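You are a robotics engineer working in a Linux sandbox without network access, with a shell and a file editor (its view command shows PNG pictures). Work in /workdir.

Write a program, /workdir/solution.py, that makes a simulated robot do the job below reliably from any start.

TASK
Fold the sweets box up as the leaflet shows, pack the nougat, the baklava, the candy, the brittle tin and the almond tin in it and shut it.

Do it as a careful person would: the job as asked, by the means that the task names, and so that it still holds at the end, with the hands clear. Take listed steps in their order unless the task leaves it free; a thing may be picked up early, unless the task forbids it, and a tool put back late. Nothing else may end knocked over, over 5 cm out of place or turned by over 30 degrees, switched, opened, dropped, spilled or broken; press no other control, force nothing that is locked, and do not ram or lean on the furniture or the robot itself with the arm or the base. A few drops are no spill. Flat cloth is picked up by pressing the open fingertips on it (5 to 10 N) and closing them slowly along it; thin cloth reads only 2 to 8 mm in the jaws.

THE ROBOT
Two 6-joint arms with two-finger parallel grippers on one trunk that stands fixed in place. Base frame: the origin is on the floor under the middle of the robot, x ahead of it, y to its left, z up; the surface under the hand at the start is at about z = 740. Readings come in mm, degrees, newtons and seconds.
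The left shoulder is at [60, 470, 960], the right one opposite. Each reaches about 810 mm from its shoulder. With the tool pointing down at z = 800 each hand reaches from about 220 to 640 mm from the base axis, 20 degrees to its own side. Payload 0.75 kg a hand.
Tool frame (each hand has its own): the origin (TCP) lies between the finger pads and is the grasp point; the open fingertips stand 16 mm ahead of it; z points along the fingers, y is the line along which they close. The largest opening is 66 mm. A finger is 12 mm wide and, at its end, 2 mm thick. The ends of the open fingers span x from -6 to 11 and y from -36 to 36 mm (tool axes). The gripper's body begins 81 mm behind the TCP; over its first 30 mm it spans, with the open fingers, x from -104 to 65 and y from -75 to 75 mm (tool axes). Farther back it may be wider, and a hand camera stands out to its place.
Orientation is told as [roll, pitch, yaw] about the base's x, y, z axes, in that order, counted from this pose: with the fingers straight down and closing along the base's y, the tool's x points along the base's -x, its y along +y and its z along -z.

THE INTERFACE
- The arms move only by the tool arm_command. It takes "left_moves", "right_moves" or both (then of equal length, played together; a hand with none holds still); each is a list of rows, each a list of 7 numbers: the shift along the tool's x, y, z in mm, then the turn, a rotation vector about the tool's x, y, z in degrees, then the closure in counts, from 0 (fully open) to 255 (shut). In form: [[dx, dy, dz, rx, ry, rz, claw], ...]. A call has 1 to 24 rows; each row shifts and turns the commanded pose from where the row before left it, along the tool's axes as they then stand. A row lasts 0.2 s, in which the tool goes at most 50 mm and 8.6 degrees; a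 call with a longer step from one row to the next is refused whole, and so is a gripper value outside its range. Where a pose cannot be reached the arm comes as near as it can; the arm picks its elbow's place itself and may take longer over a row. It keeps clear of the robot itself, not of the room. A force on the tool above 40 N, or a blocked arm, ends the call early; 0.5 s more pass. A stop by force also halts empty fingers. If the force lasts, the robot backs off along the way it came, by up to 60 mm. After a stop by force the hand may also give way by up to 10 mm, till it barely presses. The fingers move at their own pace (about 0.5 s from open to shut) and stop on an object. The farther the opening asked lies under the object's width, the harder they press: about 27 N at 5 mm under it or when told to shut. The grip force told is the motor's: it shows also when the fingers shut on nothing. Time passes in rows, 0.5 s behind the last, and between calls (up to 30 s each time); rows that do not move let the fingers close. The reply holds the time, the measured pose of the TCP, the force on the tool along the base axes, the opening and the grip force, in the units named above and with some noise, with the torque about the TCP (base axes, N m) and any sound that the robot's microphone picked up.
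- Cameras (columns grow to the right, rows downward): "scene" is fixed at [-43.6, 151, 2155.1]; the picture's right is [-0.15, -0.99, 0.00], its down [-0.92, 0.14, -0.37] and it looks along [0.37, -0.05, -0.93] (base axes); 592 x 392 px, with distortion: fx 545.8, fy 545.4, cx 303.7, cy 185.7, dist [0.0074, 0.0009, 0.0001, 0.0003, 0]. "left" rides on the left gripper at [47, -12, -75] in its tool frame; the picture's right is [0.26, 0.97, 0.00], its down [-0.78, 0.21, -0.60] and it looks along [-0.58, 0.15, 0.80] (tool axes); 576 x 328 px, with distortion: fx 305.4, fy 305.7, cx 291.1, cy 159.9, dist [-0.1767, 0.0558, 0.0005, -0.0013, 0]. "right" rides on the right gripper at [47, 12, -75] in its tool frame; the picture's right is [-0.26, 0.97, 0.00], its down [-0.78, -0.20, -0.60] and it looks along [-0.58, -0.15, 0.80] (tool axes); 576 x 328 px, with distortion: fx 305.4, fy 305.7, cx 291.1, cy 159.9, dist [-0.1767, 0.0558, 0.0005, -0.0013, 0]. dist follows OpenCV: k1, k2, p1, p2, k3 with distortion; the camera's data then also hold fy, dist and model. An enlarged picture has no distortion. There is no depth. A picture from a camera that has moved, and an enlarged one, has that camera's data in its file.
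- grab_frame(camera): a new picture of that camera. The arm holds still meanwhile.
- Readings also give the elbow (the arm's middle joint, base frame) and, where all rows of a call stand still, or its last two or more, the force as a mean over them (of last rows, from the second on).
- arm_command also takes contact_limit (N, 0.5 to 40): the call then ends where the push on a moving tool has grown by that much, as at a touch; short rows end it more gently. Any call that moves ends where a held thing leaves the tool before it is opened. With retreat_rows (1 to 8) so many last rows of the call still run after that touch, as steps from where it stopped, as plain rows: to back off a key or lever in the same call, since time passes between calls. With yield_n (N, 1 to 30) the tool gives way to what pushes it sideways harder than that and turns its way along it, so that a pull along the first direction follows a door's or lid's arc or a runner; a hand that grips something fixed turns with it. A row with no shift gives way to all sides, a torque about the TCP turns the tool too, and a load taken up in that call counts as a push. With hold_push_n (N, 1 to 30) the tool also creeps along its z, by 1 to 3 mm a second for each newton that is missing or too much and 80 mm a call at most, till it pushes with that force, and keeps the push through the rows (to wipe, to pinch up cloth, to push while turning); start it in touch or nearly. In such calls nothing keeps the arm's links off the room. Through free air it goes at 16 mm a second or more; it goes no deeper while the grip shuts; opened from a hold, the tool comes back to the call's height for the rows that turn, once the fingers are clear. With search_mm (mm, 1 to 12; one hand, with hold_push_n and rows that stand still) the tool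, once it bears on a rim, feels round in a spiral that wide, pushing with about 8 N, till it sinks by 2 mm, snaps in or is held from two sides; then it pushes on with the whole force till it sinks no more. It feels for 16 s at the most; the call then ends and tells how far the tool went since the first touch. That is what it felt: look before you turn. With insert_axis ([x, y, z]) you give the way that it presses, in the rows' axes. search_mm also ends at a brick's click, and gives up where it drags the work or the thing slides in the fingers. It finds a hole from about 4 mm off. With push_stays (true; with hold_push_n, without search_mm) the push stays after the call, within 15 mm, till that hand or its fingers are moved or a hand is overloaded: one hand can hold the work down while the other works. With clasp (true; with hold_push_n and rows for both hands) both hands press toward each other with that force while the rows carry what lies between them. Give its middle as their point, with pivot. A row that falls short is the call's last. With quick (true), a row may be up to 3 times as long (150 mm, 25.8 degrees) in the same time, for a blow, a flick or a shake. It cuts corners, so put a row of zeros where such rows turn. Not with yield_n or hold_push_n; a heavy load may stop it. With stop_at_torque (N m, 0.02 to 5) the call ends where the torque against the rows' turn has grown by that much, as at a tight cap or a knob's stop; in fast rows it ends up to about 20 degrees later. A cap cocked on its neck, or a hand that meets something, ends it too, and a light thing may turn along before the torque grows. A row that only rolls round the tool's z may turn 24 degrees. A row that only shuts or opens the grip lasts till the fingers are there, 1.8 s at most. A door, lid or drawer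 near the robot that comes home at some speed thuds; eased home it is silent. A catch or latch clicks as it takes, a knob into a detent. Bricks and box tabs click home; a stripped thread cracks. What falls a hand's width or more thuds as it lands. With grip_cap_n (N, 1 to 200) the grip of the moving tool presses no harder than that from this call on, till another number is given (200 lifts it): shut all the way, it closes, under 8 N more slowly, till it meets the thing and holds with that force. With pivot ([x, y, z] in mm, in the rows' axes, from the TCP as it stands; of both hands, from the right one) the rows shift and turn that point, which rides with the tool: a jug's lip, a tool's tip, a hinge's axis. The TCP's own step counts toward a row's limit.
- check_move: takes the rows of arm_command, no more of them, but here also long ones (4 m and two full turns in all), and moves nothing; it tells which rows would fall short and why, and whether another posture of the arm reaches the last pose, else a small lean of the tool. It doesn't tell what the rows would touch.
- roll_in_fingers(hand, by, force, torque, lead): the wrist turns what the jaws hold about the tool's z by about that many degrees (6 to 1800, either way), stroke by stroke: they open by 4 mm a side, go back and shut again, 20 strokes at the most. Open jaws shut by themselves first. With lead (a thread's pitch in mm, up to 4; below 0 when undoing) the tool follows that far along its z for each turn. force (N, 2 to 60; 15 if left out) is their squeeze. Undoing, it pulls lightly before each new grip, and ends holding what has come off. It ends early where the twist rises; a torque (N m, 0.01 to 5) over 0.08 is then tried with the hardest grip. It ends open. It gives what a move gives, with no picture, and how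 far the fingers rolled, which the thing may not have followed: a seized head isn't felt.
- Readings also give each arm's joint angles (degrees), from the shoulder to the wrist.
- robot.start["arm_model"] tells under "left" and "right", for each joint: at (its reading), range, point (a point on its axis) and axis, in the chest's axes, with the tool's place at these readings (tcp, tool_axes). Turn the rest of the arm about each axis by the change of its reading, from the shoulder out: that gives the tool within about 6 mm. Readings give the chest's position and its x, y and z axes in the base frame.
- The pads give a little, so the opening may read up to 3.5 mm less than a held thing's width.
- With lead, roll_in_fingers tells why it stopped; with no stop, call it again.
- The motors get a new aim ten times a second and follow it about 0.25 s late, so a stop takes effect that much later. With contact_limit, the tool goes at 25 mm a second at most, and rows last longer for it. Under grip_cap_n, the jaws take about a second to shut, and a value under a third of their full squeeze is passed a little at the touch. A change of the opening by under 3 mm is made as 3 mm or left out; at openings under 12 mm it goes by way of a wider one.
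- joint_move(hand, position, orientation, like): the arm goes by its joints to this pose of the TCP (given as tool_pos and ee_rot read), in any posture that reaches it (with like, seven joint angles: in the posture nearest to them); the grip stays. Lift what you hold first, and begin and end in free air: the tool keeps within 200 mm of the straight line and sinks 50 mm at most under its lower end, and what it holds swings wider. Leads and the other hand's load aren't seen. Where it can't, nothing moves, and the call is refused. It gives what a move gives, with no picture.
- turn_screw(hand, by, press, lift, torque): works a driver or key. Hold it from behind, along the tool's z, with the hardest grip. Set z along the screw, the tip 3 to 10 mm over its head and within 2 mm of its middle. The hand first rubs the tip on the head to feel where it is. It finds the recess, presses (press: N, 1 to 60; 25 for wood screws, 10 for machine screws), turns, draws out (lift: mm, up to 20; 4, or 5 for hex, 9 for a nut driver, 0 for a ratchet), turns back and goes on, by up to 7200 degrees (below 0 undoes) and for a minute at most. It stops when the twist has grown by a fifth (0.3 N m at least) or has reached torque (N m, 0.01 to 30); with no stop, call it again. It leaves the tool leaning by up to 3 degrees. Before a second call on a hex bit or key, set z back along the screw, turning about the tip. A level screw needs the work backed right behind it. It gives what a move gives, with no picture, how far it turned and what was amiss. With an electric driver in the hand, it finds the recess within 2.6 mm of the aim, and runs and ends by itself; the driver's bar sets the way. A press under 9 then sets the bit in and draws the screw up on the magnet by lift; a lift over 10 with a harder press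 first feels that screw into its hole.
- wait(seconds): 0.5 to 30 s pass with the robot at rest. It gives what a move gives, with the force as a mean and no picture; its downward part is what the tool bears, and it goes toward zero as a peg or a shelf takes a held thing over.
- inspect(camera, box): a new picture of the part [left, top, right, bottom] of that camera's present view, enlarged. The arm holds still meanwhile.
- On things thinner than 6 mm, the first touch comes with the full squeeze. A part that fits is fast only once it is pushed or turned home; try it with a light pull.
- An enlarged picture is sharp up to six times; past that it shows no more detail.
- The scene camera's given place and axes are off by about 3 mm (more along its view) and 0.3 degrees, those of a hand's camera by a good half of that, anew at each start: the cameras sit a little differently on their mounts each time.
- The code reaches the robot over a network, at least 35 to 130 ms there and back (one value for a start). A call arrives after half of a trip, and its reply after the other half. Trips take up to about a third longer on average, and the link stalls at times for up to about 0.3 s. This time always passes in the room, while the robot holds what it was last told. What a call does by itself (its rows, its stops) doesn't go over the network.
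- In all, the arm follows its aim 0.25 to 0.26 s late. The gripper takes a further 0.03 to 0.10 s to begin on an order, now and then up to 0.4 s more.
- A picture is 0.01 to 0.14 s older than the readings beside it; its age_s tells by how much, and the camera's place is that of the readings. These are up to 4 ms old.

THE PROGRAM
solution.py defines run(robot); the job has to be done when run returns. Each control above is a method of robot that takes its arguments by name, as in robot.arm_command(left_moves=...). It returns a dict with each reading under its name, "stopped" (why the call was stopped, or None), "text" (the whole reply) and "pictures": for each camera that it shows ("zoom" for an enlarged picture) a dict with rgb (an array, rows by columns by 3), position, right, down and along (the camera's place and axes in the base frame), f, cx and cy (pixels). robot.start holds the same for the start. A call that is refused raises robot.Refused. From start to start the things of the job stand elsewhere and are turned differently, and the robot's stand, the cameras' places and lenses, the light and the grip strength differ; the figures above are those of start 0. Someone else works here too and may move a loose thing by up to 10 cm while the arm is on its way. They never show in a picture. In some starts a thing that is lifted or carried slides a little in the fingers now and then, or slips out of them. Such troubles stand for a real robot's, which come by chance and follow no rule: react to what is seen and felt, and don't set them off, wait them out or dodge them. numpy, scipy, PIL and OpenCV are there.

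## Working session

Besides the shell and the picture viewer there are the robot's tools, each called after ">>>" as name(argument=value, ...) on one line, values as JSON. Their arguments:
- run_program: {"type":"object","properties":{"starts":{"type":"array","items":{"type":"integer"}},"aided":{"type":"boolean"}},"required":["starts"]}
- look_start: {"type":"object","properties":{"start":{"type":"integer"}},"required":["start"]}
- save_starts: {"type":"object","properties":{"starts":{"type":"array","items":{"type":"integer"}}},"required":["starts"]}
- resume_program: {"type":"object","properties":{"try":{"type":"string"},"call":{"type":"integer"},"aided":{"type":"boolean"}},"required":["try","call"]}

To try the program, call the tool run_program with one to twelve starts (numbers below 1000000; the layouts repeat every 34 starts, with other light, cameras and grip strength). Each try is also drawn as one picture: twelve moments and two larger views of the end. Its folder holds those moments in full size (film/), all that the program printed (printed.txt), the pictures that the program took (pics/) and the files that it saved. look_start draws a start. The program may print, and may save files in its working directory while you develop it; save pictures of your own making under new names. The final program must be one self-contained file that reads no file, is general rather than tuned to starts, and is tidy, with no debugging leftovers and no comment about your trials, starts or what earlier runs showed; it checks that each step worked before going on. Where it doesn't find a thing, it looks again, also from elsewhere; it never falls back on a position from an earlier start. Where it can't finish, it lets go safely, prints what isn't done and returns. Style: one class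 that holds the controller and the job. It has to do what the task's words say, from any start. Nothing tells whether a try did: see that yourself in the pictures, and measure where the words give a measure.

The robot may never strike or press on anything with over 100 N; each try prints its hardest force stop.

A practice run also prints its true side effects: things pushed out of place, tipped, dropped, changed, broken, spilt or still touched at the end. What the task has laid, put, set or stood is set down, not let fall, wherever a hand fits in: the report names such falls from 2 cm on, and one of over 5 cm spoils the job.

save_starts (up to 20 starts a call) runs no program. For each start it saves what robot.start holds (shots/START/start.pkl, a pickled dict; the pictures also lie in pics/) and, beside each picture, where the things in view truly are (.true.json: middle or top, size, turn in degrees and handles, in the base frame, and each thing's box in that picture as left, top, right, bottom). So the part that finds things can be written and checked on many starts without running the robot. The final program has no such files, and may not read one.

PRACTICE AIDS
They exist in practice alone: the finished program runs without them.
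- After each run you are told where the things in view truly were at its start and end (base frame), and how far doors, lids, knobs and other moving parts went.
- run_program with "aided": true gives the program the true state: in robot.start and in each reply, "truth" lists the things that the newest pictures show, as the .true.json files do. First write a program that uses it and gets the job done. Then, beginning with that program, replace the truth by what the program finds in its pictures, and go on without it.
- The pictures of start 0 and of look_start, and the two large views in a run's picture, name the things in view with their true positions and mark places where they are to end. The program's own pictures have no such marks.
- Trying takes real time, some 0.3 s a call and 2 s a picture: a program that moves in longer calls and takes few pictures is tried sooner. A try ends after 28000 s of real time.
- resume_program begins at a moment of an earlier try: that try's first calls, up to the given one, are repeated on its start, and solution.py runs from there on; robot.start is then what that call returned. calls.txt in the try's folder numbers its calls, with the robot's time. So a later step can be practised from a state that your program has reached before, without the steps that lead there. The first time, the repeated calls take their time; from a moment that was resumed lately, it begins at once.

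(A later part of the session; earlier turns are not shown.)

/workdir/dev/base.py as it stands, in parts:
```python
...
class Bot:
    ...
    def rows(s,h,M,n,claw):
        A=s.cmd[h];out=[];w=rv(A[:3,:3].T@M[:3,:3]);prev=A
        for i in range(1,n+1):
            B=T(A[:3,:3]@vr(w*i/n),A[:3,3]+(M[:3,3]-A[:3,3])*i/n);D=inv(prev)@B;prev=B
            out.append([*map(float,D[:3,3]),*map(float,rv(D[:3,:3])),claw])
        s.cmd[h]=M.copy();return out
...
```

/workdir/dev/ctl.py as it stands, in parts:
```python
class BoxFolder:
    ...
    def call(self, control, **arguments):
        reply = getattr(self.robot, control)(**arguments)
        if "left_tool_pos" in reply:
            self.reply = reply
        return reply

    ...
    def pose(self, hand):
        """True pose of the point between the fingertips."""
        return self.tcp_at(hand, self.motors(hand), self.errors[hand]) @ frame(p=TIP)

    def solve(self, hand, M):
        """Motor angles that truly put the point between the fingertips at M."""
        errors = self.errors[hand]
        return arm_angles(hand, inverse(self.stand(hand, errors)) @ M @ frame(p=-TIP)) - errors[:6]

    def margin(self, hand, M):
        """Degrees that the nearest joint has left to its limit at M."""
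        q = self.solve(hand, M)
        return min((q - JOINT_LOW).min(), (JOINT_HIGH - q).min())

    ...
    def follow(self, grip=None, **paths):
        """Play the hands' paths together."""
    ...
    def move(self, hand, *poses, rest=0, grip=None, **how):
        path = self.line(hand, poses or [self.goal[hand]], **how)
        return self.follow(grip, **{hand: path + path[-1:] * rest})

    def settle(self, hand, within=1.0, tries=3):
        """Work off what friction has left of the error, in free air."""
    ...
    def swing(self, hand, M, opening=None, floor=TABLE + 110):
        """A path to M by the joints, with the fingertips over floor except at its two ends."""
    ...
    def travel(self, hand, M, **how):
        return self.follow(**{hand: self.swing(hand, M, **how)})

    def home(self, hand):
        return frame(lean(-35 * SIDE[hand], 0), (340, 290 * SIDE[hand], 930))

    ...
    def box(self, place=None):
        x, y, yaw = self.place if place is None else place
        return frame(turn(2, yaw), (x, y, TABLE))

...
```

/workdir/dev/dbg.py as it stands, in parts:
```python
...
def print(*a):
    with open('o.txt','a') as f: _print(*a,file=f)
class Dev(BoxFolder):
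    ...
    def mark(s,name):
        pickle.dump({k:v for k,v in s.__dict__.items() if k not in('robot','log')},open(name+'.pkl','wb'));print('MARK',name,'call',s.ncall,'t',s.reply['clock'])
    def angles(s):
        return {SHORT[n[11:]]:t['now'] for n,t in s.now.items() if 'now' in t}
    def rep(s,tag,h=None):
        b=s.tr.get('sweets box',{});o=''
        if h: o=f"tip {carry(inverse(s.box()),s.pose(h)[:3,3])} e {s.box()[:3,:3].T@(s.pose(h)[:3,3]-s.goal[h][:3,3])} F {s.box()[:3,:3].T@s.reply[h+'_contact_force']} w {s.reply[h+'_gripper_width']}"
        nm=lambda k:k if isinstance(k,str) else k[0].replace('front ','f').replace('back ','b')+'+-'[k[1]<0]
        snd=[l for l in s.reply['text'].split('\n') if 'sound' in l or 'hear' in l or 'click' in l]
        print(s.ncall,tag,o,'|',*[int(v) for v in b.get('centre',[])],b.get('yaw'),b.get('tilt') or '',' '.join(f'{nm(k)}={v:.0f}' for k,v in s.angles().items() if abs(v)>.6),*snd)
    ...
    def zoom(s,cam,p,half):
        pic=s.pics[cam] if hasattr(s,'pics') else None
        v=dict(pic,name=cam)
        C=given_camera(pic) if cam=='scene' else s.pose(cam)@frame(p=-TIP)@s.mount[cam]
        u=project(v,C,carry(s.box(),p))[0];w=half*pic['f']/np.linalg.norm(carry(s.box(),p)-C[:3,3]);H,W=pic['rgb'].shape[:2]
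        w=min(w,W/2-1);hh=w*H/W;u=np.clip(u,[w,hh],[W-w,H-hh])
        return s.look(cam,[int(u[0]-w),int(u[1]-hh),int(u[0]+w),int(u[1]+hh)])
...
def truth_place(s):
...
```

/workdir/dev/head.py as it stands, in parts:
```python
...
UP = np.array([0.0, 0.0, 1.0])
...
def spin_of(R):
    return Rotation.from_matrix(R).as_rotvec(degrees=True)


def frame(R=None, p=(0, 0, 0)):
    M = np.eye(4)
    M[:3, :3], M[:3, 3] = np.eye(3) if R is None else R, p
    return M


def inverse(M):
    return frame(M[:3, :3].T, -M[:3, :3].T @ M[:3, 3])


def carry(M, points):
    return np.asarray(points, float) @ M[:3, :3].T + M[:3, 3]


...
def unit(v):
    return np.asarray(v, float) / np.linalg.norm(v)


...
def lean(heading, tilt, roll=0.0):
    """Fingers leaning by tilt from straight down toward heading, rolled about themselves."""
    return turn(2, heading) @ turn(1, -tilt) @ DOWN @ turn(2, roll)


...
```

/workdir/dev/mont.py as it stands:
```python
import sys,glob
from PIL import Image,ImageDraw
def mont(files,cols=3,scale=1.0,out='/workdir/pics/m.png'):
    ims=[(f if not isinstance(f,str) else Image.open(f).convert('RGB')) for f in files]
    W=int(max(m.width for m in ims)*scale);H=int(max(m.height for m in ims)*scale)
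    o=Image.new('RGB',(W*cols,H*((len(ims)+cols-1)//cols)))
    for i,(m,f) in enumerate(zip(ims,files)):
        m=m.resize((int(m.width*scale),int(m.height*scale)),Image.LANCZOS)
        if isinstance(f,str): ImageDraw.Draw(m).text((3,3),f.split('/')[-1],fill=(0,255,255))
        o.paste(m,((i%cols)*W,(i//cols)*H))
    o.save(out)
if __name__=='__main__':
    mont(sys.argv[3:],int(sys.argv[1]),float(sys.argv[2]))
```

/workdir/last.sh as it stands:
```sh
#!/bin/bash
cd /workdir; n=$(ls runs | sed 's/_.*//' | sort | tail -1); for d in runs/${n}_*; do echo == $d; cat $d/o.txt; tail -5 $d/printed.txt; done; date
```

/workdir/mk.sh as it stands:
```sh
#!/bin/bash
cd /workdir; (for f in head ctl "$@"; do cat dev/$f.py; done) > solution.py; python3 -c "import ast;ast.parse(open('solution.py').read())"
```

View /workdir/start0/pics/000_scene.png

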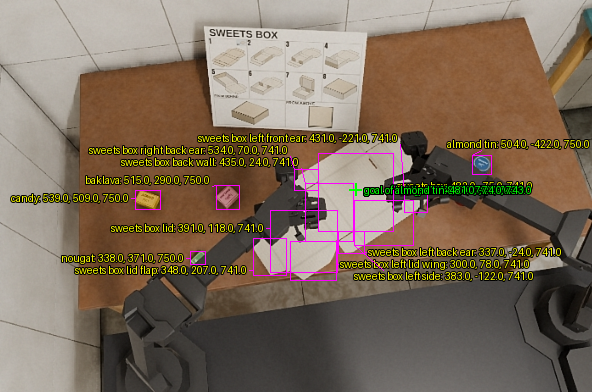

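```bash
cd /workdir && ls runs/00[2-8]*/pics | head -100; python3 dev/mont.py 3 0.8 runs/012_start11/pics/06[2469]_zoom.png runs/012_start11/pics/07[15]_zoom.png
```

```text
runs/002_start1/pics:
000_left.json
000_left.png
000_right.json
000_right.png
000_scene.json
000_scene.png

runs/003_start0/pics:
000_left.json
000_left.png
000_right.json
000_right.png
000_scene.json
000_scene.png
001_zoom.json
001_zoom.png
002_zoom.json
002_zoom.png
003_zoom.json
003_zoom.png

runs/005_start0/pics:
000_left.json
000_left.png
000_right.json
000_right.png
000_scene.json
000_scene.png
006_zoom.json
006_zoom.png
007_zoom.json
007_zoom.png
008_zoom.json
008_zoom.png
009_zoom.json
009_zoom.png
010_zoom.json
010_zoom.png
011_zoom.json
011_zoom.png
012_zoom.json
012_zoom.png
013_scene.json
013_scene.png
015_scene.json
015_scene.png
016_left.json
016_left.png
017_right.json
017_right.png
018_zoom.json
018_zoom.png

runs/006_start0/pics:
000_left.json
000_left.png
000_right.json
000_right.png
000_scene.json
000_scene.png
004_zoom.json
004_zoom.png
005_zoom.json
005_zoom.png
007_zoom.json
007_zoom.png
008_zoom.json
008_zoom.png
010_zoom.json
010_zoom.png
011_zoom.json
011_zoom.png
015_zoom.json
015_zoom.png
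016_zoom.json
016_zoom.png
019_zoom.json
019_zoom.png
020_zoom.json
020_zoom.png
022_zoom.json
022_zoom.png
023_zoom.json
023_zoom.png
024_left.json
024_left.png
026_left.json
026_left.png

runs/007_start0/pics:
000_left.json
000_left.png
000_right.json
000_right.png
000_scene.json
000_scene.png
005_zoom.json
005_zoom.png
007_zoom.json
```

View /workdir/pics/m.png

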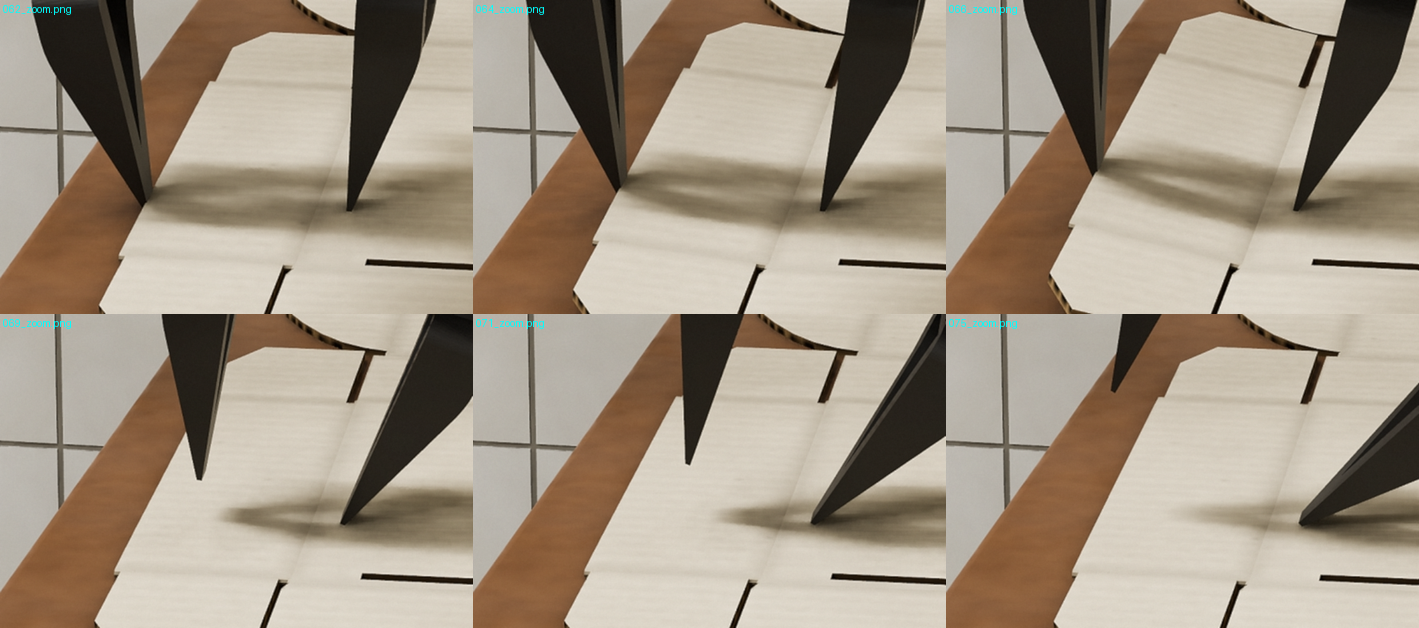

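```bash
cd /workdir && python3 dev/mont.py 2 1.2 runs/003_start0/pics/00[123]_zoom.png runs/005_start0/pics/006_zoom.png
```

```text
(no output)
```

View /workdir/pics/m.png

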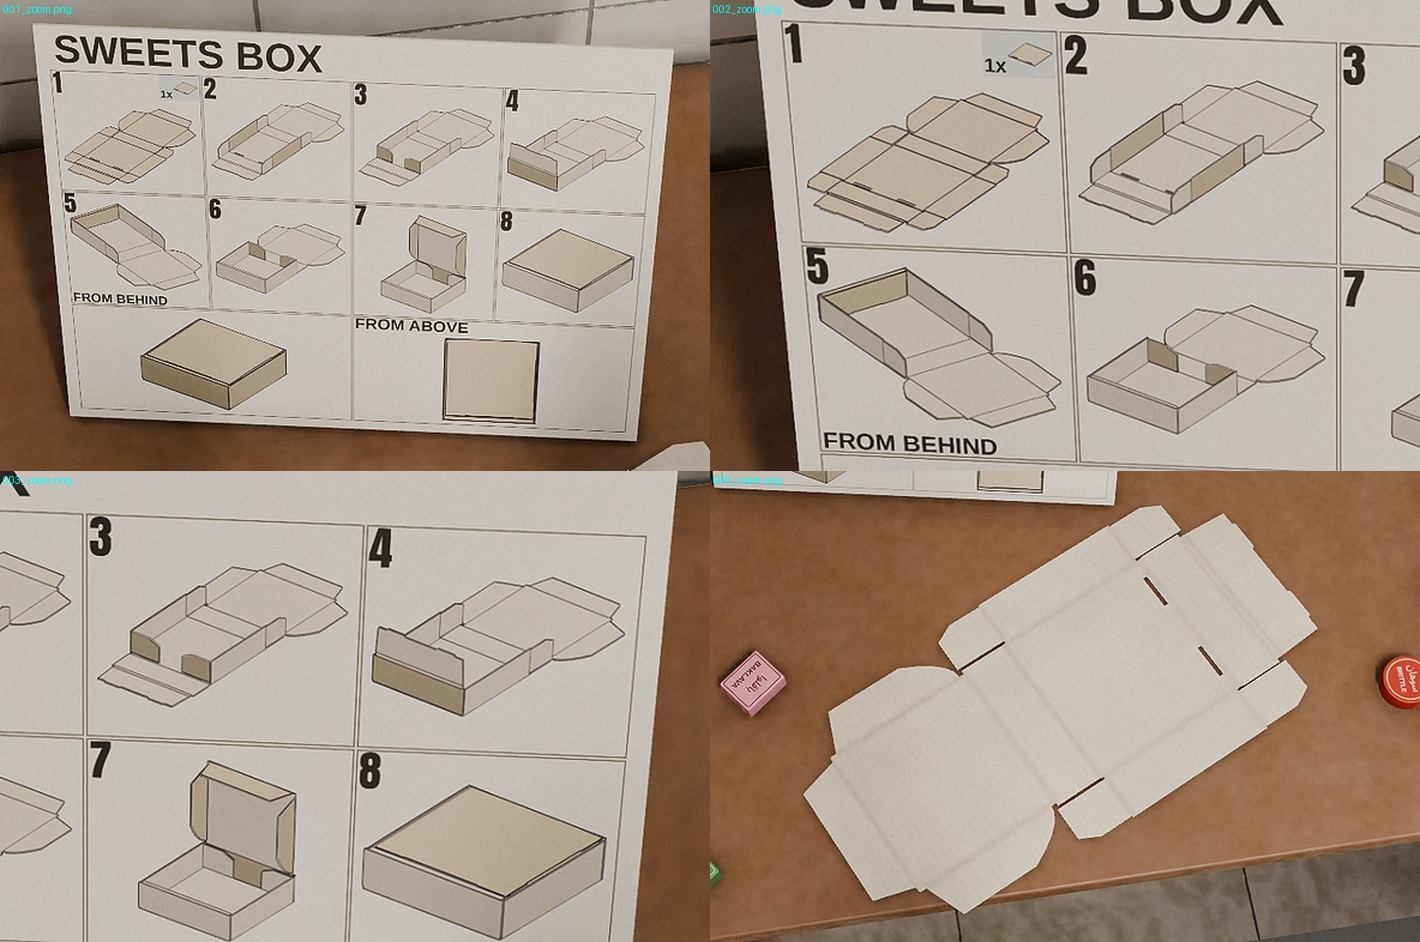

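```bash
cd /workdir && cat >> dev/dbg.py <<'E'
def axes(z,y):
    z=unit(z);y=unit(np.asarray(y,float)-z*np.dot(y,z));return np.c_[np.cross(y,z),y,z]
def tipat(R,p,finger=0,w=66):
    "pose of the midpoint when the finger on side `finger` of tool y is at p"
    return frame(R,p)@frame(p=(0,-finger*w/2,0))
def fingers(s,h):
    w=s.reply[h+'_gripper_width'];return np.round([carry(inverse(s.box())@s.pose(h),(0,k*w/2,0)) for k in(-1,1)],1).tolist()
E
cat > dev/e1.py <<'E'
STATE='011_start11/held.pkl'
def exp(s):
    B=s.box()
    s.move('left',frame(p=30*UP)@s.goal['left'])
    # tool y = +x of box for right hand?  choose by margin
    def Rx(tau,sg): return axes((np.sin(np.radians(tau)),0,-np.cos(np.radians(tau))),(sg,0,0))
    for h,t,y in(('left',45,55),('right',2,-55)):
        print(h,[ (sg,s.solve(h,B@frame(Rx(t,sg),(-110,y,10))),Rx(t,sg)[:,0]) for sg in(1,-1)])
    sl,sr=-1,1
    if s.margin('left',B@frame(Rx(45,1),(-110,55,10)))>s.margin('left',B@frame(Rx(45,-1),(-110,55,10))): sl=1
    if s.margin('right',B@frame(Rx(2,-1),(-110,-55,10)))>s.margin('right',B@frame(Rx(2,1),(-110,-55,10))): sr=-1
    print(sl,sr)
    L=lambda x,z,tau=45,w=20:B@tipat(Rx(tau,sl),(x,55,z),-sl,w)
    F=lambda x,z,tau,w=66:B@tipat(Rx(tau,sr),(x,-55,z),sr,w)
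    s.travel('left',L(-142,15),opening=20);s.settle('left')
    s.move('left',L(-140,2),step=3);s.rep(f'L {fingers(s,"left")}','left')
    h='right'
    s.travel(h,F(-72,20,4.5));s.settle(h)
    s.move(h,F(-72,4,4.5),step=3);s.rep(f'R {fingers(s,h)}',h)
    s.move(h,F(-72,3.,4.),force=(0,0,-10,0));s.rep(f'R {fingers(s,h)}',h)
    s.move(h,F(-73,3.,4.,61),force=(0,0,-12,10*sr),opening=40,grip=12,rest=4);s.rep(f'R {fingers(s,h)} {s.reply[h+"_finger_force"]}',h)
    s.move(h,F(-73,3.,4-12,61),force=(0,0,-12,30*sr),step=4);s.rep(f'R {fingers(s,h)} {s.reply[h+"_finger_force"]}',h)
    s.move('left',L(-127,2),step=4);s.rep(f'L {fingers(s,"left")}','left')
    s.move('left',L(-124,10),step=4);s.rep(f'L {fingers(s,"left")}','left')
    s.zoom('scene',(-110,0,20),90)
    s.move(h,F(-73,3.,4-14,61),force=(0,0,-8,30*sr),opening=66,grip=200,rest=2);s.rep(f'R {fingers(s,h)}',h)
    s.mark('under')
    s.move(h,F(-70,15,4-14,66),F(-10,15,-20,66),F(-10,3,-20,66));s.move(h,force=(0,0,-8,33*sr));s.rep(f'R {fingers(s,h)}',h)
    s.zoom('scene',(-110,0,20),90)
E
./mk.sh dbg e1
```

```text
(no output)
```

>>> resume_program(try="011_start11", call=39, aided=true)

```text
start 11: the program ran to its end; ended at 85 s after 20 calls; force stops 0; side effects: gift box is still touched; picture: runs/013_start11/film.png
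truly, at the start (base frame, mm): sweets box middle [406.0, 5.0, 741.0], turned 2.0 degrees; nougat middle [379.0, 410.0, 750.0], turned -50.0 degrees; sweets box inside top [406.0, 7.0, 743.0], turned 2.0 degrees; baklava middle [578.0, 377.0, 750.0], turned 137.0 degrees; candy middle [650.0, 348.0, 750.0], turned -89.0 degrees; brittle tin middle [679.0, -324.0, 750.0], turned 46.0 degrees; almond tin middle [353.0, -310.0, 750.0], turned 44.0 degrees; sweets box left front ear middle [301.0, -109.0, 741.0], turned to -0.0 degrees (shut 90.0, open 0.0); sweets box front wall middle [410.0, -104.0, 741.0], turned to -0.0 degrees (shut 90.0, open 0.0); sweets box left side middle [297.0, 1.0, 741.0], turned to 0.0 degrees (shut 90.0, open 0.0); sweets box wall top middle [411.0, -132.0, 741.0], turned to -0.0 degrees (shut 90.0, open 0.0); sweets box inner wall middle [412.0, -160.0, 741.0], turned to -0.0 degrees (shut 90.0, open 0.0); sweets box right front ear middle [519.0, -101.0, 741.0], turned to -0.0 degrees (shut 90.0, open 0.0); sweets box left back ear middle [293.0, 110.0, 741.0], turned to 0.0 degrees (shut 90.0, open 0.0); sweets box right side middle [515.0, 9.0, 741.0], turned to 0.0 degrees (shut 90.0, open 0.0); sweets box back wall middle [402.0, 114.0, 741.0], turned to -0.0 degrees (shut 90.0, open 0.0)
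truly, at the end (base frame, mm): sweets box middle [436.0, 10.0, 741.0], turned 3.0 degrees; sweets box inside top [436.0, 12.0, 743.0], turned 3.0 degrees; baklava middle [578.0, 377.0, 750.0], turned 137.0 degrees; candy middle [650.0, 348.0, 750.0], turned -89.0 degrees; brittle tin middle [679.0, -324.0, 750.0], turned 46.0 degrees; almond tin middle [353.0, -310.0, 750.0], turned 44.0 degrees; sweets box front wall middle [443.0, -99.0, 742.0], turned to 0.1 degrees (shut 90.0, open 0.0); sweets box left front ear middle [334.0, -106.0, 742.0], turned to 0.0 degrees (shut 90.0, open 0.0); sweets box left side middle [327.0, 4.0, 742.0], turned to 0.1 degrees (shut 90.0, open 0.0); sweets box wall top middle [444.0, -128.0, 742.0], turned to 0.0 degrees (shut 90.0, open 0.0); sweets box left back ear middle [321.0, 112.0, 742.0], turned to 0.1 degrees (shut 90.0, open 0.0); sweets box inner wall middle [446.0, -155.0, 742.0], turned to 0.0 degrees (shut 90.0, open 0.0); sweets box right front ear middle [552.0, -94.0, 742.0], turned to -0.0 degrees (shut 90.0, open 0.0); sweets box right side middle [545.0, 16.0, 742.0], turned to 0.2 degrees (shut 90.0, open 0.0); sweets box back wall middle [430.0, 119.0, 741.0], turned to 0.0 degrees (shut 90.0, open 0.0); sweets box left lid wing middle [325.0, 220.0, 742.0], turned to 0.0 degrees (shut 90.0, open 0.0)
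truly, parts that move: sweets box left front ear turns from 90 (shut) to 0 (open) degrees: -0 at the start, -0 to -0 on the way, 0 at the end; sweets box front wall turns from 90 (shut) to 0 (open) degrees: -0 at the start, -0 to 0.1 on the way, 0.1 at the end; sweets box left side turns from 90 (shut) to 0 (open) degrees: 0 at the start, 0 to 12.4 on the way, 0.1 at the end; sweets box wall top turns from 90 (shut) to 0 (open) degrees: -0 at the start, -0 to -0 on the way, 0 at the end; sweets box inner wall turns from 90 (shut) to 0 (open) degrees: -0 at the start, -0 to -0 on the way, 0 at the end; sweets box right front ear turns from 90 (shut) to 0 (open) degrees: -0 at the start, -0 to -0 on the way, -0 at the end; sweets box left back ear turns from 90 (shut) to 0 (open) degrees: 0 at the start, 0 to 0.1 on the way, 0.1 at the end; sweets box right side turns from 90 (shut) to 0 (open) degrees: 0 at the start, 0 to 0.2 on the way, 0.2 at the end
```

```bash
cd /workdir && ./last.sh; d=$(ls -d runs/* | tail -1); python3 dev/mont.py 2 1 $d/pics/*zoom.png
```

```text
== runs/013_start11
left [(1, array([ 74.4,  43.7,  96.9, -61.2,  50.8,  33.9]), array([-0.,  1.,  0.])), (-1, array([  74.3,   43. ,   98.5,  -62. ,   50.3, -145.1]), array([ 0., -1., -0.]))]
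right [(1, array([ 57.1,  41.3,  85. ,   1.2,  51.6, 146.9]), array([-0.,  1.,  0.])), (-1, array([ 57.5,  42.1,  83.5,   1.2,  52.4, -32.7]), array([ 0., -1., -0.]))]
-1 -1
46 L [[-125.7, 55.4, 83.2], [-140.0, 55.4, 68.6]] tip [-132.8   55.4   75.9] e [ 0.1  0.4 66.8] F [0.8 1.5 3.8] w 20.4 | 433 6 741 2.0  
49 R [[-71.6, -56.8, 5.9], [-137.3, -56.2, 1.0]] tip [-104.5  -56.5    3.4] e [ 0.4 -1.5  2. ] F [-1.7 -3.7  6.4] w 65.9 | 433 6 741 2.0  
50 R [[-71.8, -56.5, 5.4], [-137.3, -56.1, 0.8]] tip [-104.6  -56.3    3.1] e [ 0.4 -1.3  2.4] F [-1.9 -5.1 16. ] w 65.7 | 433 6 741 2.0  
51 R [[-80.7, -56.8, 3.4], [-135.6, -56.1, 0.8]] 6.6 tip [-108.2  -56.5    2.1] e [-4.7 -1.5  1.2] F [-5.6 -6.9 20.4] w 55.0 | 432 6 741 2.0  
52 R [[-80.7, -56.5, 3.4], [-134.1, -56.2, 10.9]] 10.4 tip [-107.4  -56.3    7.2] e [-4.2 -1.3 -0.1] F [-6.3 -5.5 15.6] w 54.0 | 432 7 741 3.0  side-=12
53 L [[-117.3, 56.2, 79.2], [-131.6, 56.5, 64.7]] tip [-124.4   56.3   71.9] e [-4.5  1.3 62.9] F [-1.5  2.9  1.5] w 20.4 | 432 8 741 3.0  side-=12
54 L [[-114.4, 58.5, 85.9], [-128.7, 58.8, 71.4]] tip [-121.6   58.6   78.6] e [-4.7  3.6 61.6] F [ 0.  -1.6 -2.1] w 20.4 | 432 8 741 3.0  side-=12
56 R [[-75.6, -54.7, 3.5], [-139.7, -55.2, 14.6]] tip [-107.7  -54.9    9.1] e [-4.6  0.1  0.8] F [-5.5 -4.6 11.9] w 65.1 | 436 10 741 3.0  
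MARK under call 56 t 82.2
58 R [[-12.1, -57.8, 3.9], [-73.2, -58.0, 25.7]] tip [-42.7 -57.9  14.8] e [-1.7 -2.9  0.5] F [-6.1 -4.3  9.9] w 64.9 | 436 10 741 3.0  
MARK end call 59 t 84.8
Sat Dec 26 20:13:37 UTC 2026
```

View /workdir/pics/m.png

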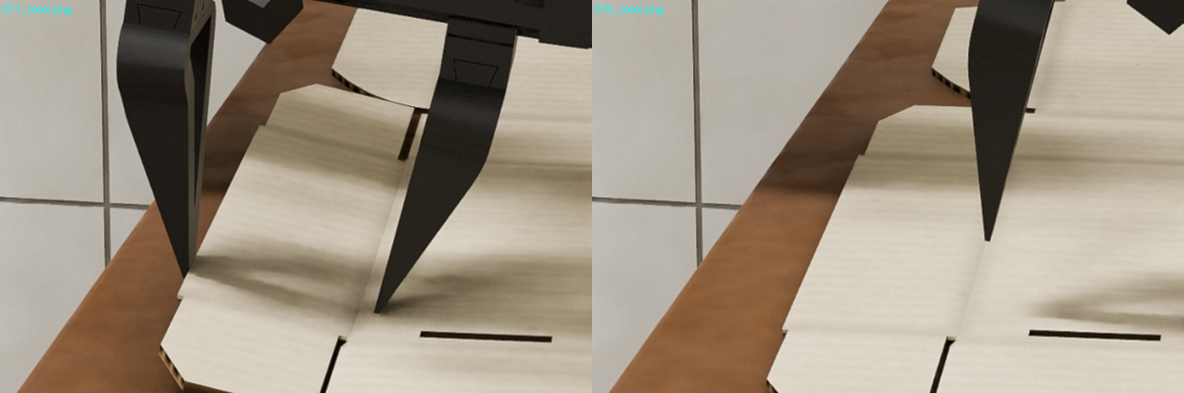

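```bash
cd /workdir && cat > dev/lg.py <<'E'
import pickle,sys,glob,re
d=sorted(glob.glob('/workdir/runs/*'))[-1] if len(sys.argv)<2 or sys.argv[1]=='-' else '/workdir/runs/'+sys.argv[1]
log=pickle.load(open(d+'/log.pkl','rb'))
a,b=(int(sys.argv[2]),int(sys.argv[3])) if len(sys.argv)>3 else (0,len(log))
for i,(c,k,r,*_) in list(enumerate(log))[a:b]:
    t=[l for l in r['text'].split('\n') if not re.match(r'^(left_|right_|clock|chest)',l)]
    print(i,c,{x:(len(y) if isinstance(y,list) else y) for x,y in k.items()},r.get('clock'),' / '.join(t)[:400])
E
python3 dev/lg.py - 0 8
```

```text
0 arm_command {'left_moves': 2} 58.0 left joints allow a turn about the tool's z of: [150.0, -190.0]
1 arm_command {'left_moves': 24} 63.4 left joints allow a turn about the tool's z of: [50.0, -290.0]
2 arm_command {'left_moves': 10} 65.8 left hand out of reach, approached as far as the arm can: row 9 (row 9: the arm would meet the robot's body; short by 21.0 mm and 0.0 degrees) / left joints allow a turn about the tool's z of: [0.0, 0.0]
3 arm_command {'left_moves': 1} 66.6 left joints allow a turn about the tool's z of: [20.0, -50.0]
4 arm_command {'left_moves': 1} 67.4 left joints allow a turn about the tool's z of: [20.0, -40.0]
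5 arm_command {'left_moves': 1} 68.2 left hand out of reach, approached as far as the arm can: row 1 (row 1: the arm would meet the robot's body; short by 4.0 mm and 1.0 degrees) / left joints allow a turn about the tool's z of: [20.0, 0.0]
6 arm_command {'left_moves': 5} 69.0 left hand out of reach, approached as far as the arm can: row 1 (row 1: the arm would meet the robot's body; short by 5.0 mm and 0.0 degrees) / left joints allow a turn about the tool's z of: [0.0, 0.0]
7 arm_command {'right_moves': 11} 71.8 right joints allow a turn about the tool's z of: [200.0, -140.0]
```

```bash
cd /workdir && cat > dev/e1.py <<'E'
STATE='011_start11/held.pkl'
import re
def exp(s):
    s.move('left',frame(p=30*UP)@s.goal['left'])
    s.follow(left=s.swing('left',s.home('left')),right=s.swing('right',frame(lean(35,0),(400,-400,930))))
    h='left';first=True
    for heading,tilt,roll in((0,45,90),(0,45,-90),(0,30,90),(0,20,90),(0,0,90),(0,0,0),(0,60,90),(-45,45,90),(-45,55,90),(-90,50,90)):
        out=[]
        for y in(-60,0,60,120,180,240):
            R=lean(heading,tilt,roll);poses=[frame(R,(430,y,860))]+[frame(R,(430-12*i,y,757)) for i in range(23)]
            c=s.command[h];rows=[]
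            for M in poses:
                D=inverse(c)@M;rows.append([*D[:3,3],*spin_of(D[:3,:3]),0]);c=M
            r=s.robot.check_move(left_moves=[[float(v) for v in w] for w in rows])
            if first: print(r['text'][:700],[k for k in r]);first=False
            m=re.findall(r'row (\d+): ([^;]*);',r['text'])
            m=[(430-12*(int(a)-2),'B' if 'body' in b else b[:12]) for a,b in m]
            bod=[a for a,b in m if b=='B']
            out.append((y,max(bod) if bod else m[:1]))
        print(heading,tilt,roll,out)
E
./mk.sh dbg e1
```

```text
(no output)
```

>>> resume_program(try="011_start11", call=39)

```text
start 11: the program ran to its end; ended at 66 s after 62 calls; force stops 0; side effects: none; picture: runs/014_start11/film.png
truly, at the start (base frame, mm): sweets box middle [406.0, 5.0, 741.0], turned 2.0 degrees; nougat middle [379.0, 410.0, 750.0], turned -50.0 degrees; sweets box inside top [406.0, 7.0, 743.0], turned 2.0 degrees; baklava middle [578.0, 377.0, 750.0], turned 137.0 degrees; candy middle [650.0, 348.0, 750.0], turned -89.0 degrees; brittle tin middle [679.0, -324.0, 750.0], turned 46.0 degrees; almond tin middle [353.0, -310.0, 750.0], turned 44.0 degrees; sweets box left front ear middle [301.0, -109.0, 741.0], turned to -0.0 degrees (shut 90.0, open 0.0); sweets box front wall middle [410.0, -104.0, 741.0], turned to -0.0 degrees (shut 90.0, open 0.0); sweets box left side middle [297.0, 1.0, 741.0], turned to 0.0 degrees (shut 90.0, open 0.0); sweets box wall top middle [411.0, -132.0, 741.0], turned to -0.0 degrees (shut 90.0, open 0.0); sweets box inner wall middle [412.0, -160.0, 741.0], turned to -0.0 degrees (shut 90.0, open 0.0); sweets box right front ear middle [519.0, -101.0, 741.0], turned to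 -0.0 degrees (shut 90.0, open 0.0); sweets box left back ear middle [293.0, 110.0, 741.0], turned to 0.0 degrees (shut 90.0, open 0.0); sweets box right side middle [515.0, 9.0, 741.0], turned to 0.0 degrees (shut 90.0, open 0.0); sweets box back wall middle [402.0, 114.0, 741.0], turned to -0.0 degrees (shut 90.0, open 0.0)
truly, at the end (base frame, mm): sweets box middle [433.0, 6.0, 741.0], turned 2.0 degrees; nougat middle [379.0, 410.0, 750.0], turned -50.0 degrees; sweets box inside top [433.0, 8.0, 743.0], turned 2.0 degrees; baklava middle [578.0, 377.0, 750.0], turned 137.0 degrees; candy middle [650.0, 348.0, 750.0], turned -89.0 degrees; brittle tin middle [679.0, -324.0, 750.0], turned 46.0 degrees; almond tin middle [353.0, -310.0, 750.0], turned 44.0 degrees; sweets box left lid wing middle [325.0, 218.0, 742.0], turned to 0.0 degrees (shut 90.0, open 0.0); sweets box lid flap middle [420.0, 319.0, 741.0], turned to -0.0 degrees (shut 90.0, open 0.0); sweets box lid middle [424.0, 220.0, 741.0], turned to 0.0 degrees (shut 90.0, open 0.0); sweets box left back ear middle [320.0, 110.0, 742.0], turned to 0.1 degrees (shut 90.0, open 0.0); sweets box right lid wing middle [523.0, 227.0, 742.0], turned to 0.2 degrees (shut 90.0, open 0.0); sweets box back wall middle [429.0, 116.0, 741.0], turned to -0.0 degrees (shut 90.0, open 0.0); sweets box inner wall middle [441.0, -159.0, 742.0], turned to 0.0 degrees (shut 90.0, open 0.0); sweets box right back ear middle [538.0, 120.0, 742.0], turned to 0.2 degrees (shut 90.0, open 0.0); sweets box wall top middle [439.0, -131.0, 742.0], turned to 0.0 degrees (shut 90.0, open 0.0)
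truly, parts that move: sweets box left front ear turns from 90 (shut) to 0 (open) degrees: -0 at the start, -0 to -0 on the way, -0 at the end; sweets box front wall turns from 90 (shut) to 0 (open) degrees: -0 at the start, -0 to 0.1 on the way, 0 at the end; sweets box left side turns from 90 (shut) to 0 (open) degrees: 0 at the start, 0 to 0.1 on the way, 0.1 at the end; sweets box wall top turns from 90 (shut) to 0 (open) degrees: -0 at the start, -0 to -0 on the way, 0 at the end; sweets box inner wall turns from 90 (shut) to 0 (open) degrees: -0 at the start, -0 to -0 on the way, 0 at the end; sweets box right front ear turns from 90 (shut) to 0 (open) degrees: -0 at the start, -0 to -0 on the way, -0 at the end; sweets box left back ear turns from 90 (shut) to 0 (open) degrees: 0 at the start, 0 to 0.1 on the way, 0.1 at the end; sweets box right side turns from 90 (shut) to 0 (open) degrees: 0 at the start, 0 to 0.2 on the way, 0.2 at the end
```

```bash
cd /workdir && ./last.sh
```

```text
== runs/014_start11
left hand would fall short: row 13, 14, 15, 16, 17, 18, 19, 20, 21, 22, 23, 24 (row 13: the arm would meet the robot's body; short by 9.0 mm and 0.0 degrees; no clear posture reaches the last pose from here) ['stopped', 'text', 'left hand would fall short', 'pictures']
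0 45 90 [(-60, 298), (0, 298), (60, 310), (120, 310), (180, 310), (240, 298)]
0 45 -90 [(-60, [(430, 'joint 6 at i')]), (0, [(442, 'joint 6 at i')]), (60, [(442, 'joint 6 at i')]), (120, [(442, 'joint 6 at i')]), (180, [(442, 'joint 6 at i')]), (240, [(442, 'joint 6 at i')])]
0 30 90 [(-60, 286), (0, 286), (60, 286), (120, 286), (180, 286), (240, 286)]
0 20 90 [(-60, [(442, 'joint 2 at i')]), (0, 274), (60, 274), (120, 274), (180, 274), (240, 274)]
0 0 90 [(-60, [(442, 'joint 2 at i')]), (0, 250), (60, 250), (120, 250), (180, 250), (240, 250)]
0 0 0 [(-60, [(442, 'joint 2 at i')]), (0, 226), (60, 226), (120, 226), (180, 226), (240, 226)]
0 60 90 [(-60, 358), (0, 358), (60, 358), (120, 358), (180, 346), (240, 346)]
-45 45 90 [(-60, 322), (0, 322), (60, 322), (120, 322), (180, [(442, "the arm can'")]), (240, [(442, 'joint 6 at i')])]
-45 55 90 [(-60, 322), (0, 322), (60, 322), (120, [(442, 'joint 4 at i')]), (180, [(442, 'joint 4 at i')]), (240, [(442, "the arm can'")])]
-90 50 90 [(-60, [(430, 'joint 6 at i')]), (0, [(442, 'joint 6 at i')]), (60, [(442, 'joint 6 at i')]), (120, [(442, 'joint 6 at i')]), (180, [(442, 'joint 6 at i')]), (240, [(442, 'joint 6 at i')])]
MARK end call 41 t 60.6
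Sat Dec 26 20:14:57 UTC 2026
```

```bash
cd /workdir && cat > dev/e1.py <<'E'
STATE='011_start11/held.pkl'
def exp(s):
    B=s.box()
    s.move('left',frame(p=30*UP)@s.goal['left']);s.travel('left',s.home('left'))
    def Rx(tau,sg): return axes((np.sin(np.radians(tau)),0,-np.cos(np.radians(tau))),(sg,0,0))
    sr=-1;h='right'
    F=lambda x,z,tau,w=66:B@tipat(Rx(tau,sr),(x,-40,z),sr,w)
    s.travel(h,F(-72,20,3.));s.settle(h)
    for amax in (30,45):
        s.move(h,F(-72,4,3.),step=3);s.rep(f'R {fingers(s,h)}',h)
        s.move(h,F(-72,3.,2.5),force=(0,0,-10,0));s.rep(f'R {fingers(s,h)}',h)
        s.move(h,F(-73,3.,2.5,61),force=(0,0,-14,15*sr),opening=30,grip=12,rest=4);s.rep(f'R {fingers(s,h)} {s.reply[h+"_finger_force"]}',h)
        x=fingers(s,h)[0][0];w=s.reply[h+'_gripper_width']
        for a in range(10,amax+1,10 if amax==30 else 7):
            s.move(h,F(x,3.,2.5-a,w),force=(0,0,-14,w/2*sr),step=4);s.rep(f'R {a} {fingers(s,h)} {s.reply[h+"_finger_force"]}',h)
        s.zoom('scene',(-110,0,20),90)
        s.move(h,F(x,15,2.5-a,66),opening=66,grip=200,rest=2);s.rep(f'R {fingers(s,h)}',h)
        s.call('wait',seconds=3);s.rep('wait')
        truth_place(s);B=s.box()
        if s.angles()['side',-1]>3: break
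        s.move(h,F(-72,20,3.));s.settle(h)
    s.zoom('scene',(-110,0,20),90)
E
./mk.sh dbg e1
```

```text
(no output)
```

>>> resume_program(try="011_start11", call=39, aided=true)

```text
start 11: the program ran to its end; ended at 80 s after 16 calls; force stops 0; side effects: none; picture: runs/015_start11/film.png
truly, at the start (base frame, mm): sweets box middle [406.0, 5.0, 741.0], turned 2.0 degrees; nougat middle [379.0, 410.0, 750.0], turned -50.0 degrees; sweets box inside top [406.0, 7.0, 743.0], turned 2.0 degrees; baklava middle [578.0, 377.0, 750.0], turned 137.0 degrees; candy middle [650.0, 348.0, 750.0], turned -89.0 degrees; brittle tin middle [679.0, -324.0, 750.0], turned 46.0 degrees; almond tin middle [353.0, -310.0, 750.0], turned 44.0 degrees; sweets box left front ear middle [301.0, -109.0, 741.0], turned to -0.0 degrees (shut 90.0, open 0.0); sweets box front wall middle [410.0, -104.0, 741.0], turned to -0.0 degrees (shut 90.0, open 0.0); sweets box left side middle [297.0, 1.0, 741.0], turned to 0.0 degrees (shut 90.0, open 0.0); sweets box wall top middle [411.0, -132.0, 741.0], turned to -0.0 degrees (shut 90.0, open 0.0); sweets box inner wall middle [412.0, -160.0, 741.0], turned to -0.0 degrees (shut 90.0, open 0.0); sweets box right front ear middle [519.0, -101.0, 741.0], turned to -0.0 degrees (shut 90.0, open 0.0); sweets box left back ear middle [293.0, 110.0, 741.0], turned to 0.0 degrees (shut 90.0, open 0.0); sweets box right side middle [515.0, 9.0, 741.0], turned to 0.0 degrees (shut 90.0, open 0.0); sweets box back wall middle [402.0, 114.0, 741.0], turned to -0.0 degrees (shut 90.0, open 0.0)
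truly, at the end (base frame, mm): sweets box middle [433.0, 6.0, 741.0], turned 3.0 degrees; nougat middle [379.0, 410.0, 750.0], turned -50.0 degrees; sweets box inside top [433.0, 7.0, 743.0], turned 3.0 degrees; baklava middle [578.0, 377.0, 750.0], turned 137.0 degrees; candy middle [650.0, 348.0, 750.0], turned -89.0 degrees; brittle tin middle [679.0, -324.0, 750.0], turned 46.0 degrees; almond tin middle [353.0, -310.0, 750.0], turned 44.0 degrees; sweets box left side middle [324.0, 0.0, 743.0], turned to 3.3 degrees (shut 90.0, open 0.0); sweets box left front ear middle [329.0, -109.0, 743.0], turned to 0.0 degrees (shut 90.0, open 0.0); sweets box front wall middle [438.0, -103.0, 742.0], turned to 0.3 degrees (shut 90.0, open 0.0); sweets box wall top middle [439.0, -132.0, 742.0], turned to -0.0 degrees (shut 90.0, open 0.0); sweets box left back ear middle [318.0, 109.0, 743.0], turned to 0.3 degrees (shut 90.0, open 0.0); sweets box inner wall middle [441.0, -160.0, 742.0], turned to 0.0 degrees (shut 90.0, open 0.0); sweets box back wall middle [427.0, 115.0, 742.0], turned to 0.0 degrees (shut 90.0, open 0.0); sweets box right side middle [542.0, 11.0, 742.0], turned to 0.2 degrees (shut 90.0, open 0.0); sweets box left lid wing middle [323.0, 217.0, 742.0], turned to 0.2 degrees (shut 90.0, open 0.0)
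truly, parts that move: sweets box left front ear turns from 90 (shut) to 0 (open) degrees: -0 at the start, -0 to -0 on the way, 0 at the end; sweets box front wall turns from 90 (shut) to 0 (open) degrees: -0 at the start, -0 to 0.3 on the way, 0.3 at the end; sweets box left side turns from 90 (shut) to 0 (open) degrees: 0 at the start, 0 to 12.1 on the way, 3.3 at the end; sweets box wall top turns from 90 (shut) to 0 (open) degrees: -0 at the start, -0 to -0 on the way, -0 at the end; sweets box inner wall turns from 90 (shut) to 0 (open) degrees: -0 at the start, -0 to -0 on the way, 0 at the end; sweets box right front ear turns from 90 (shut) to 0 (open) degrees: -0 at the start, -0 to -0 on the way, -0 at the end; sweets box left back ear turns from 90 (shut) to 0 (open) degrees: 0 at the start, 0 to 0.3 on the way, 0.3 at the end; sweets box right side turns from 90 (shut) to 0 (open) degrees: 0 at the start, 0 to 0.2 on the way, 0.2 at the end
```

```bash
cd /workdir && ./last.sh
```

```text
== runs/015_start11
46 R [[-72.4, -40.1, 5.3], [-138.2, -40.1, 1.9]] tip [-105.3  -40.1    3.6] e [-0.4 -0.1  1.3] F [ 0.3 -0.3  1.2] w 65.9 | 433 6 741 2.0  
47 R [[-73.0, -40.4, 3.5], [-138.6, -40.3, 0.8]] tip [-105.8  -40.3    2.2] e [-0.8 -0.3  0.6] F [-2.5 -2.1 12.4] w 65.7 | 433 6 741 2.0  
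48 R [[-73.7, -40.2, 3.2], [-134.5, -40.3, 1.0]] 9.5 tip [-104.1  -40.3    2.1] e [-0.6 -0.3  0.5] F [-2.7 -3.7 17. ] w 60.9 | 433 6 741 2.0  
49 R 10 [[-73.5, -40.1, 3.7], [-133.5, -40.3, 11.5]] 10.0 tip [-103.5  -40.2    7.6] e [ 0.4 -0.2  0.6] F [-3.1 -1.3 16.1] w 60.5 | 433 6 741 2.0  side-=12
50 R 20 [[-78.1, -42.2, 3.8], [-116.3, -43.1, 14.5]] 0.1 tip [-97.2 -42.6   9.1] e [ 5.5 -2.6 -3. ] F [ 0.5  2.2 12.4] w 39.7 | 429 4 741 2.0  side-=3
51 R 30 [[-81.5, -43.7, 4.0], [-108.0, -44.3, 15.9]] 0.1 tip [-94.7 -44.   10. ] e [ 6.  -4.  -7.1] F [-2.1  0.8 11. ] w 29.0 | 426 2 741 2.0  side-=3
53 R [[-75.2, -42.5, 10.7], [-133.3, -42.5, 41.9]] tip [-104.3  -42.5   26.3] e [-1.3 -2.5 -4. ] F [ 2.1  2.5 -2.2] w 65.9 | 433 6 741 3.0  side-=3
54 wait  | 433 6 741 3.0  side-=3
MARK end call 55 t 80.0
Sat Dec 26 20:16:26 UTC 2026
```

```bash
cd /workdir && cat > dev/e1.py <<'E'
STATE='011_start11/held.pkl'
def exp(s):
    B=s.box()
    sn=lambda a:np.sin(np.radians(a));cs=lambda a:np.cos(np.radians(a))
    s.move('left',frame(p=30*UP)@s.goal['left'])
    def Rx(tau,sg=-1): return axes((sn(tau),0,-cs(tau)),(sg,0,0))
    L=lambda x,z,y=62,tau=22,w=30:B@tipat(Rx(tau),(x,y,z),1,w)
    F=lambda x,z,tau,w=66:B@tipat(Rx(tau),(x,-68,z),-1,w)
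    s.travel('left',L(-138,15),opening=30);s.settle('left')
    s.move('left',L(-138,2),step=3);s.rep(f'L {fingers(s,"left")}','left')
    h='right'
    s.travel(h,F(-72,20,3));s.settle(h)
    s.move(h,F(-72,4,3.),step=3)
    s.move(h,F(-72,3.,2.5),force=(0,0,-10,0))
    s.move(h,F(-73,3.,2.5,61),force=(0,0,-14,-15),opening=30,grip=12,rest=4);s.rep(f'R {fingers(s,h)} {s.reply[h+"_finger_force"]}',h)
    s.move(h,F(-73,3.,2.5-10,61),force=(0,0,-14,-30),step=4);s.rep(f'R {fingers(s,h)} {s.reply[h+"_finger_force"]}',h)
    def hook(th,bite,tau=22):
        c=np.array([-84-50*cs(th)-1.5*sn(th),1.5+50*sn(th)-1.5*cs(th)]);return c+bite*np.array([sn(tau+6),-cs(tau+6)])
    s.move('left',L(*hook(12,8)),step=4,force=(3,0,0));s.rep(f'L {fingers(s,"left")}','left')
    s.zoom('scene',(-110,0,20),100)
    s.move('left',L(*hook(20,8)),step=4,force=(4,0,6));s.rep(f'L {fingers(s,"left")}','left');s.rep(f'R {fingers(s,h)} {s.reply[h+"_finger_force"]}',h)
    s.mark('under')
    for th in(30,40,50,60,68):
        s.move('left',L(*hook(th,9)),step=4,force=(6*sn(th)+1,0,6*cs(th)));s.rep(f'L{th} {fingers(s,"left")}','left')
        if th==30: s.move(h,F(-73,3.,2.5-10,61),force=(0,0,-14,-30),opening=66,grip=200)
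    s.zoom('scene',(-110,0,20),100)
E
./mk.sh dbg e1
```

```text
(no output)
```

>>> resume_program(try="011_start11", call=39, aided=true)

```text
start 11: the program ran to its end; ended at 90 s after 25 calls; force stops 0; side effects: gift box is still touched; picture: runs/016_start11/film.png
truly, at the start (base frame, mm): sweets box middle [406.0, 5.0, 741.0], turned 2.0 degrees; nougat middle [379.0, 410.0, 750.0], turned -50.0 degrees; sweets box inside top [406.0, 7.0, 743.0], turned 2.0 degrees; baklava middle [578.0, 377.0, 750.0], turned 137.0 degrees; candy middle [650.0, 348.0, 750.0], turned -89.0 degrees; brittle tin middle [679.0, -324.0, 750.0], turned 46.0 degrees; almond tin middle [353.0, -310.0, 750.0], turned 44.0 degrees; sweets box left front ear middle [301.0, -109.0, 741.0], turned to -0.0 degrees (shut 90.0, open 0.0); sweets box front wall middle [410.0, -104.0, 741.0], turned to -0.0 degrees (shut 90.0, open 0.0); sweets box left side middle [297.0, 1.0, 741.0], turned to 0.0 degrees (shut 90.0, open 0.0); sweets box wall top middle [411.0, -132.0, 741.0], turned to -0.0 degrees (shut 90.0, open 0.0); sweets box inner wall middle [412.0, -160.0, 741.0], turned to -0.0 degrees (shut 90.0, open 0.0); sweets box right front ear middle [519.0, -101.0, 741.0], turned to -0.0 degrees (shut 90.0, open 0.0); sweets box left back ear middle [293.0, 110.0, 741.0], turned to 0.0 degrees (shut 90.0, open 0.0); sweets box right side middle [515.0, 9.0, 741.0], turned to 0.0 degrees (shut 90.0, open 0.0); sweets box back wall middle [402.0, 114.0, 741.0], turned to -0.0 degrees (shut 90.0, open 0.0)
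truly, at the end (base frame, mm): sweets box middle [454.0, -6.0, 741.0], turned -5.0 degrees; nougat middle [379.0, 410.0, 750.0], turned -50.0 degrees; sweets box inside top [454.0, -4.0, 743.0], turned -5.0 degrees; baklava middle [578.0, 377.0, 750.0], turned 137.0 degrees; candy middle [650.0, 348.0, 750.0], turned -89.0 degrees; brittle tin middle [679.0, -324.0, 750.0], turned 46.0 degrees; almond tin middle [353.0, -310.0, 750.0], turned 44.0 degrees; sweets box left front ear middle [336.0, -107.0, 742.0], turned to 0.5 degrees (shut 90.0, open 0.0); sweets box left side middle [345.0, 2.0, 742.0], turned to 0.0 degrees (shut 90.0, open 0.0); sweets box left back ear middle [354.0, 111.0, 742.0], turned to 1.3 degrees (shut 90.0, open 0.0); sweets box front wall middle [445.0, -115.0, 742.0], turned to 0.4 degrees (shut 90.0, open 0.0); sweets box wall top middle [443.0, -143.0, 742.0], turned to 0.1 degrees (shut 90.0, open 0.0); sweets box back wall middle [462.0, 103.0, 741.0], turned to -0.0 degrees (shut 90.0, open 0.0); sweets box inner wall middle [441.0, -171.0, 742.0], turned to 0.1 degrees (shut 90.0, open 0.0); sweets box left lid wing middle [372.0, 217.0, 742.0], turned to 0.0 degrees (shut 90.0, open 0.0); sweets box lid middle [471.0, 206.0, 742.0], turned to 0.0 degrees (shut 90.0, open 0.0)
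truly, parts that move: sweets box left front ear turns from 90 (shut) to 0 (open) degrees: -0 at the start, -0 to 5.8 on the way, 0.5 at the end; sweets box front wall turns from 90 (shut) to 0 (open) degrees: -0 at the start, -0 to 6.8 on the way, 0.4 at the end; sweets box left side turns from 90 (shut) to 0 (open) degrees: 0 at the start, 0 to 12.7 on the way, 0 at the end; sweets box wall top turns from 90 (shut) to 0 (open) degrees: -0 at the start, -0 to 0.1 on the way, 0.1 at the end; sweets box inner wall turns from 90 (shut) to 0 (open) degrees: -0 at the start, -0 to 0.1 on the way, 0.1 at the end; sweets box right front ear turns from 90 (shut) to 0 (open) degrees: -0 at the start, -0 to -0 on the way, -0 at the end; sweets box left back ear turns from 90 (shut) to 0 (open) degrees: 0 at the start, 0 to 1.3 on the way, 1.3 at the end; sweets box right side turns from 90 (shut) to 0 (open) degrees: 0 at the start, 0 to 0.2 on the way, 0.2 at the end
```

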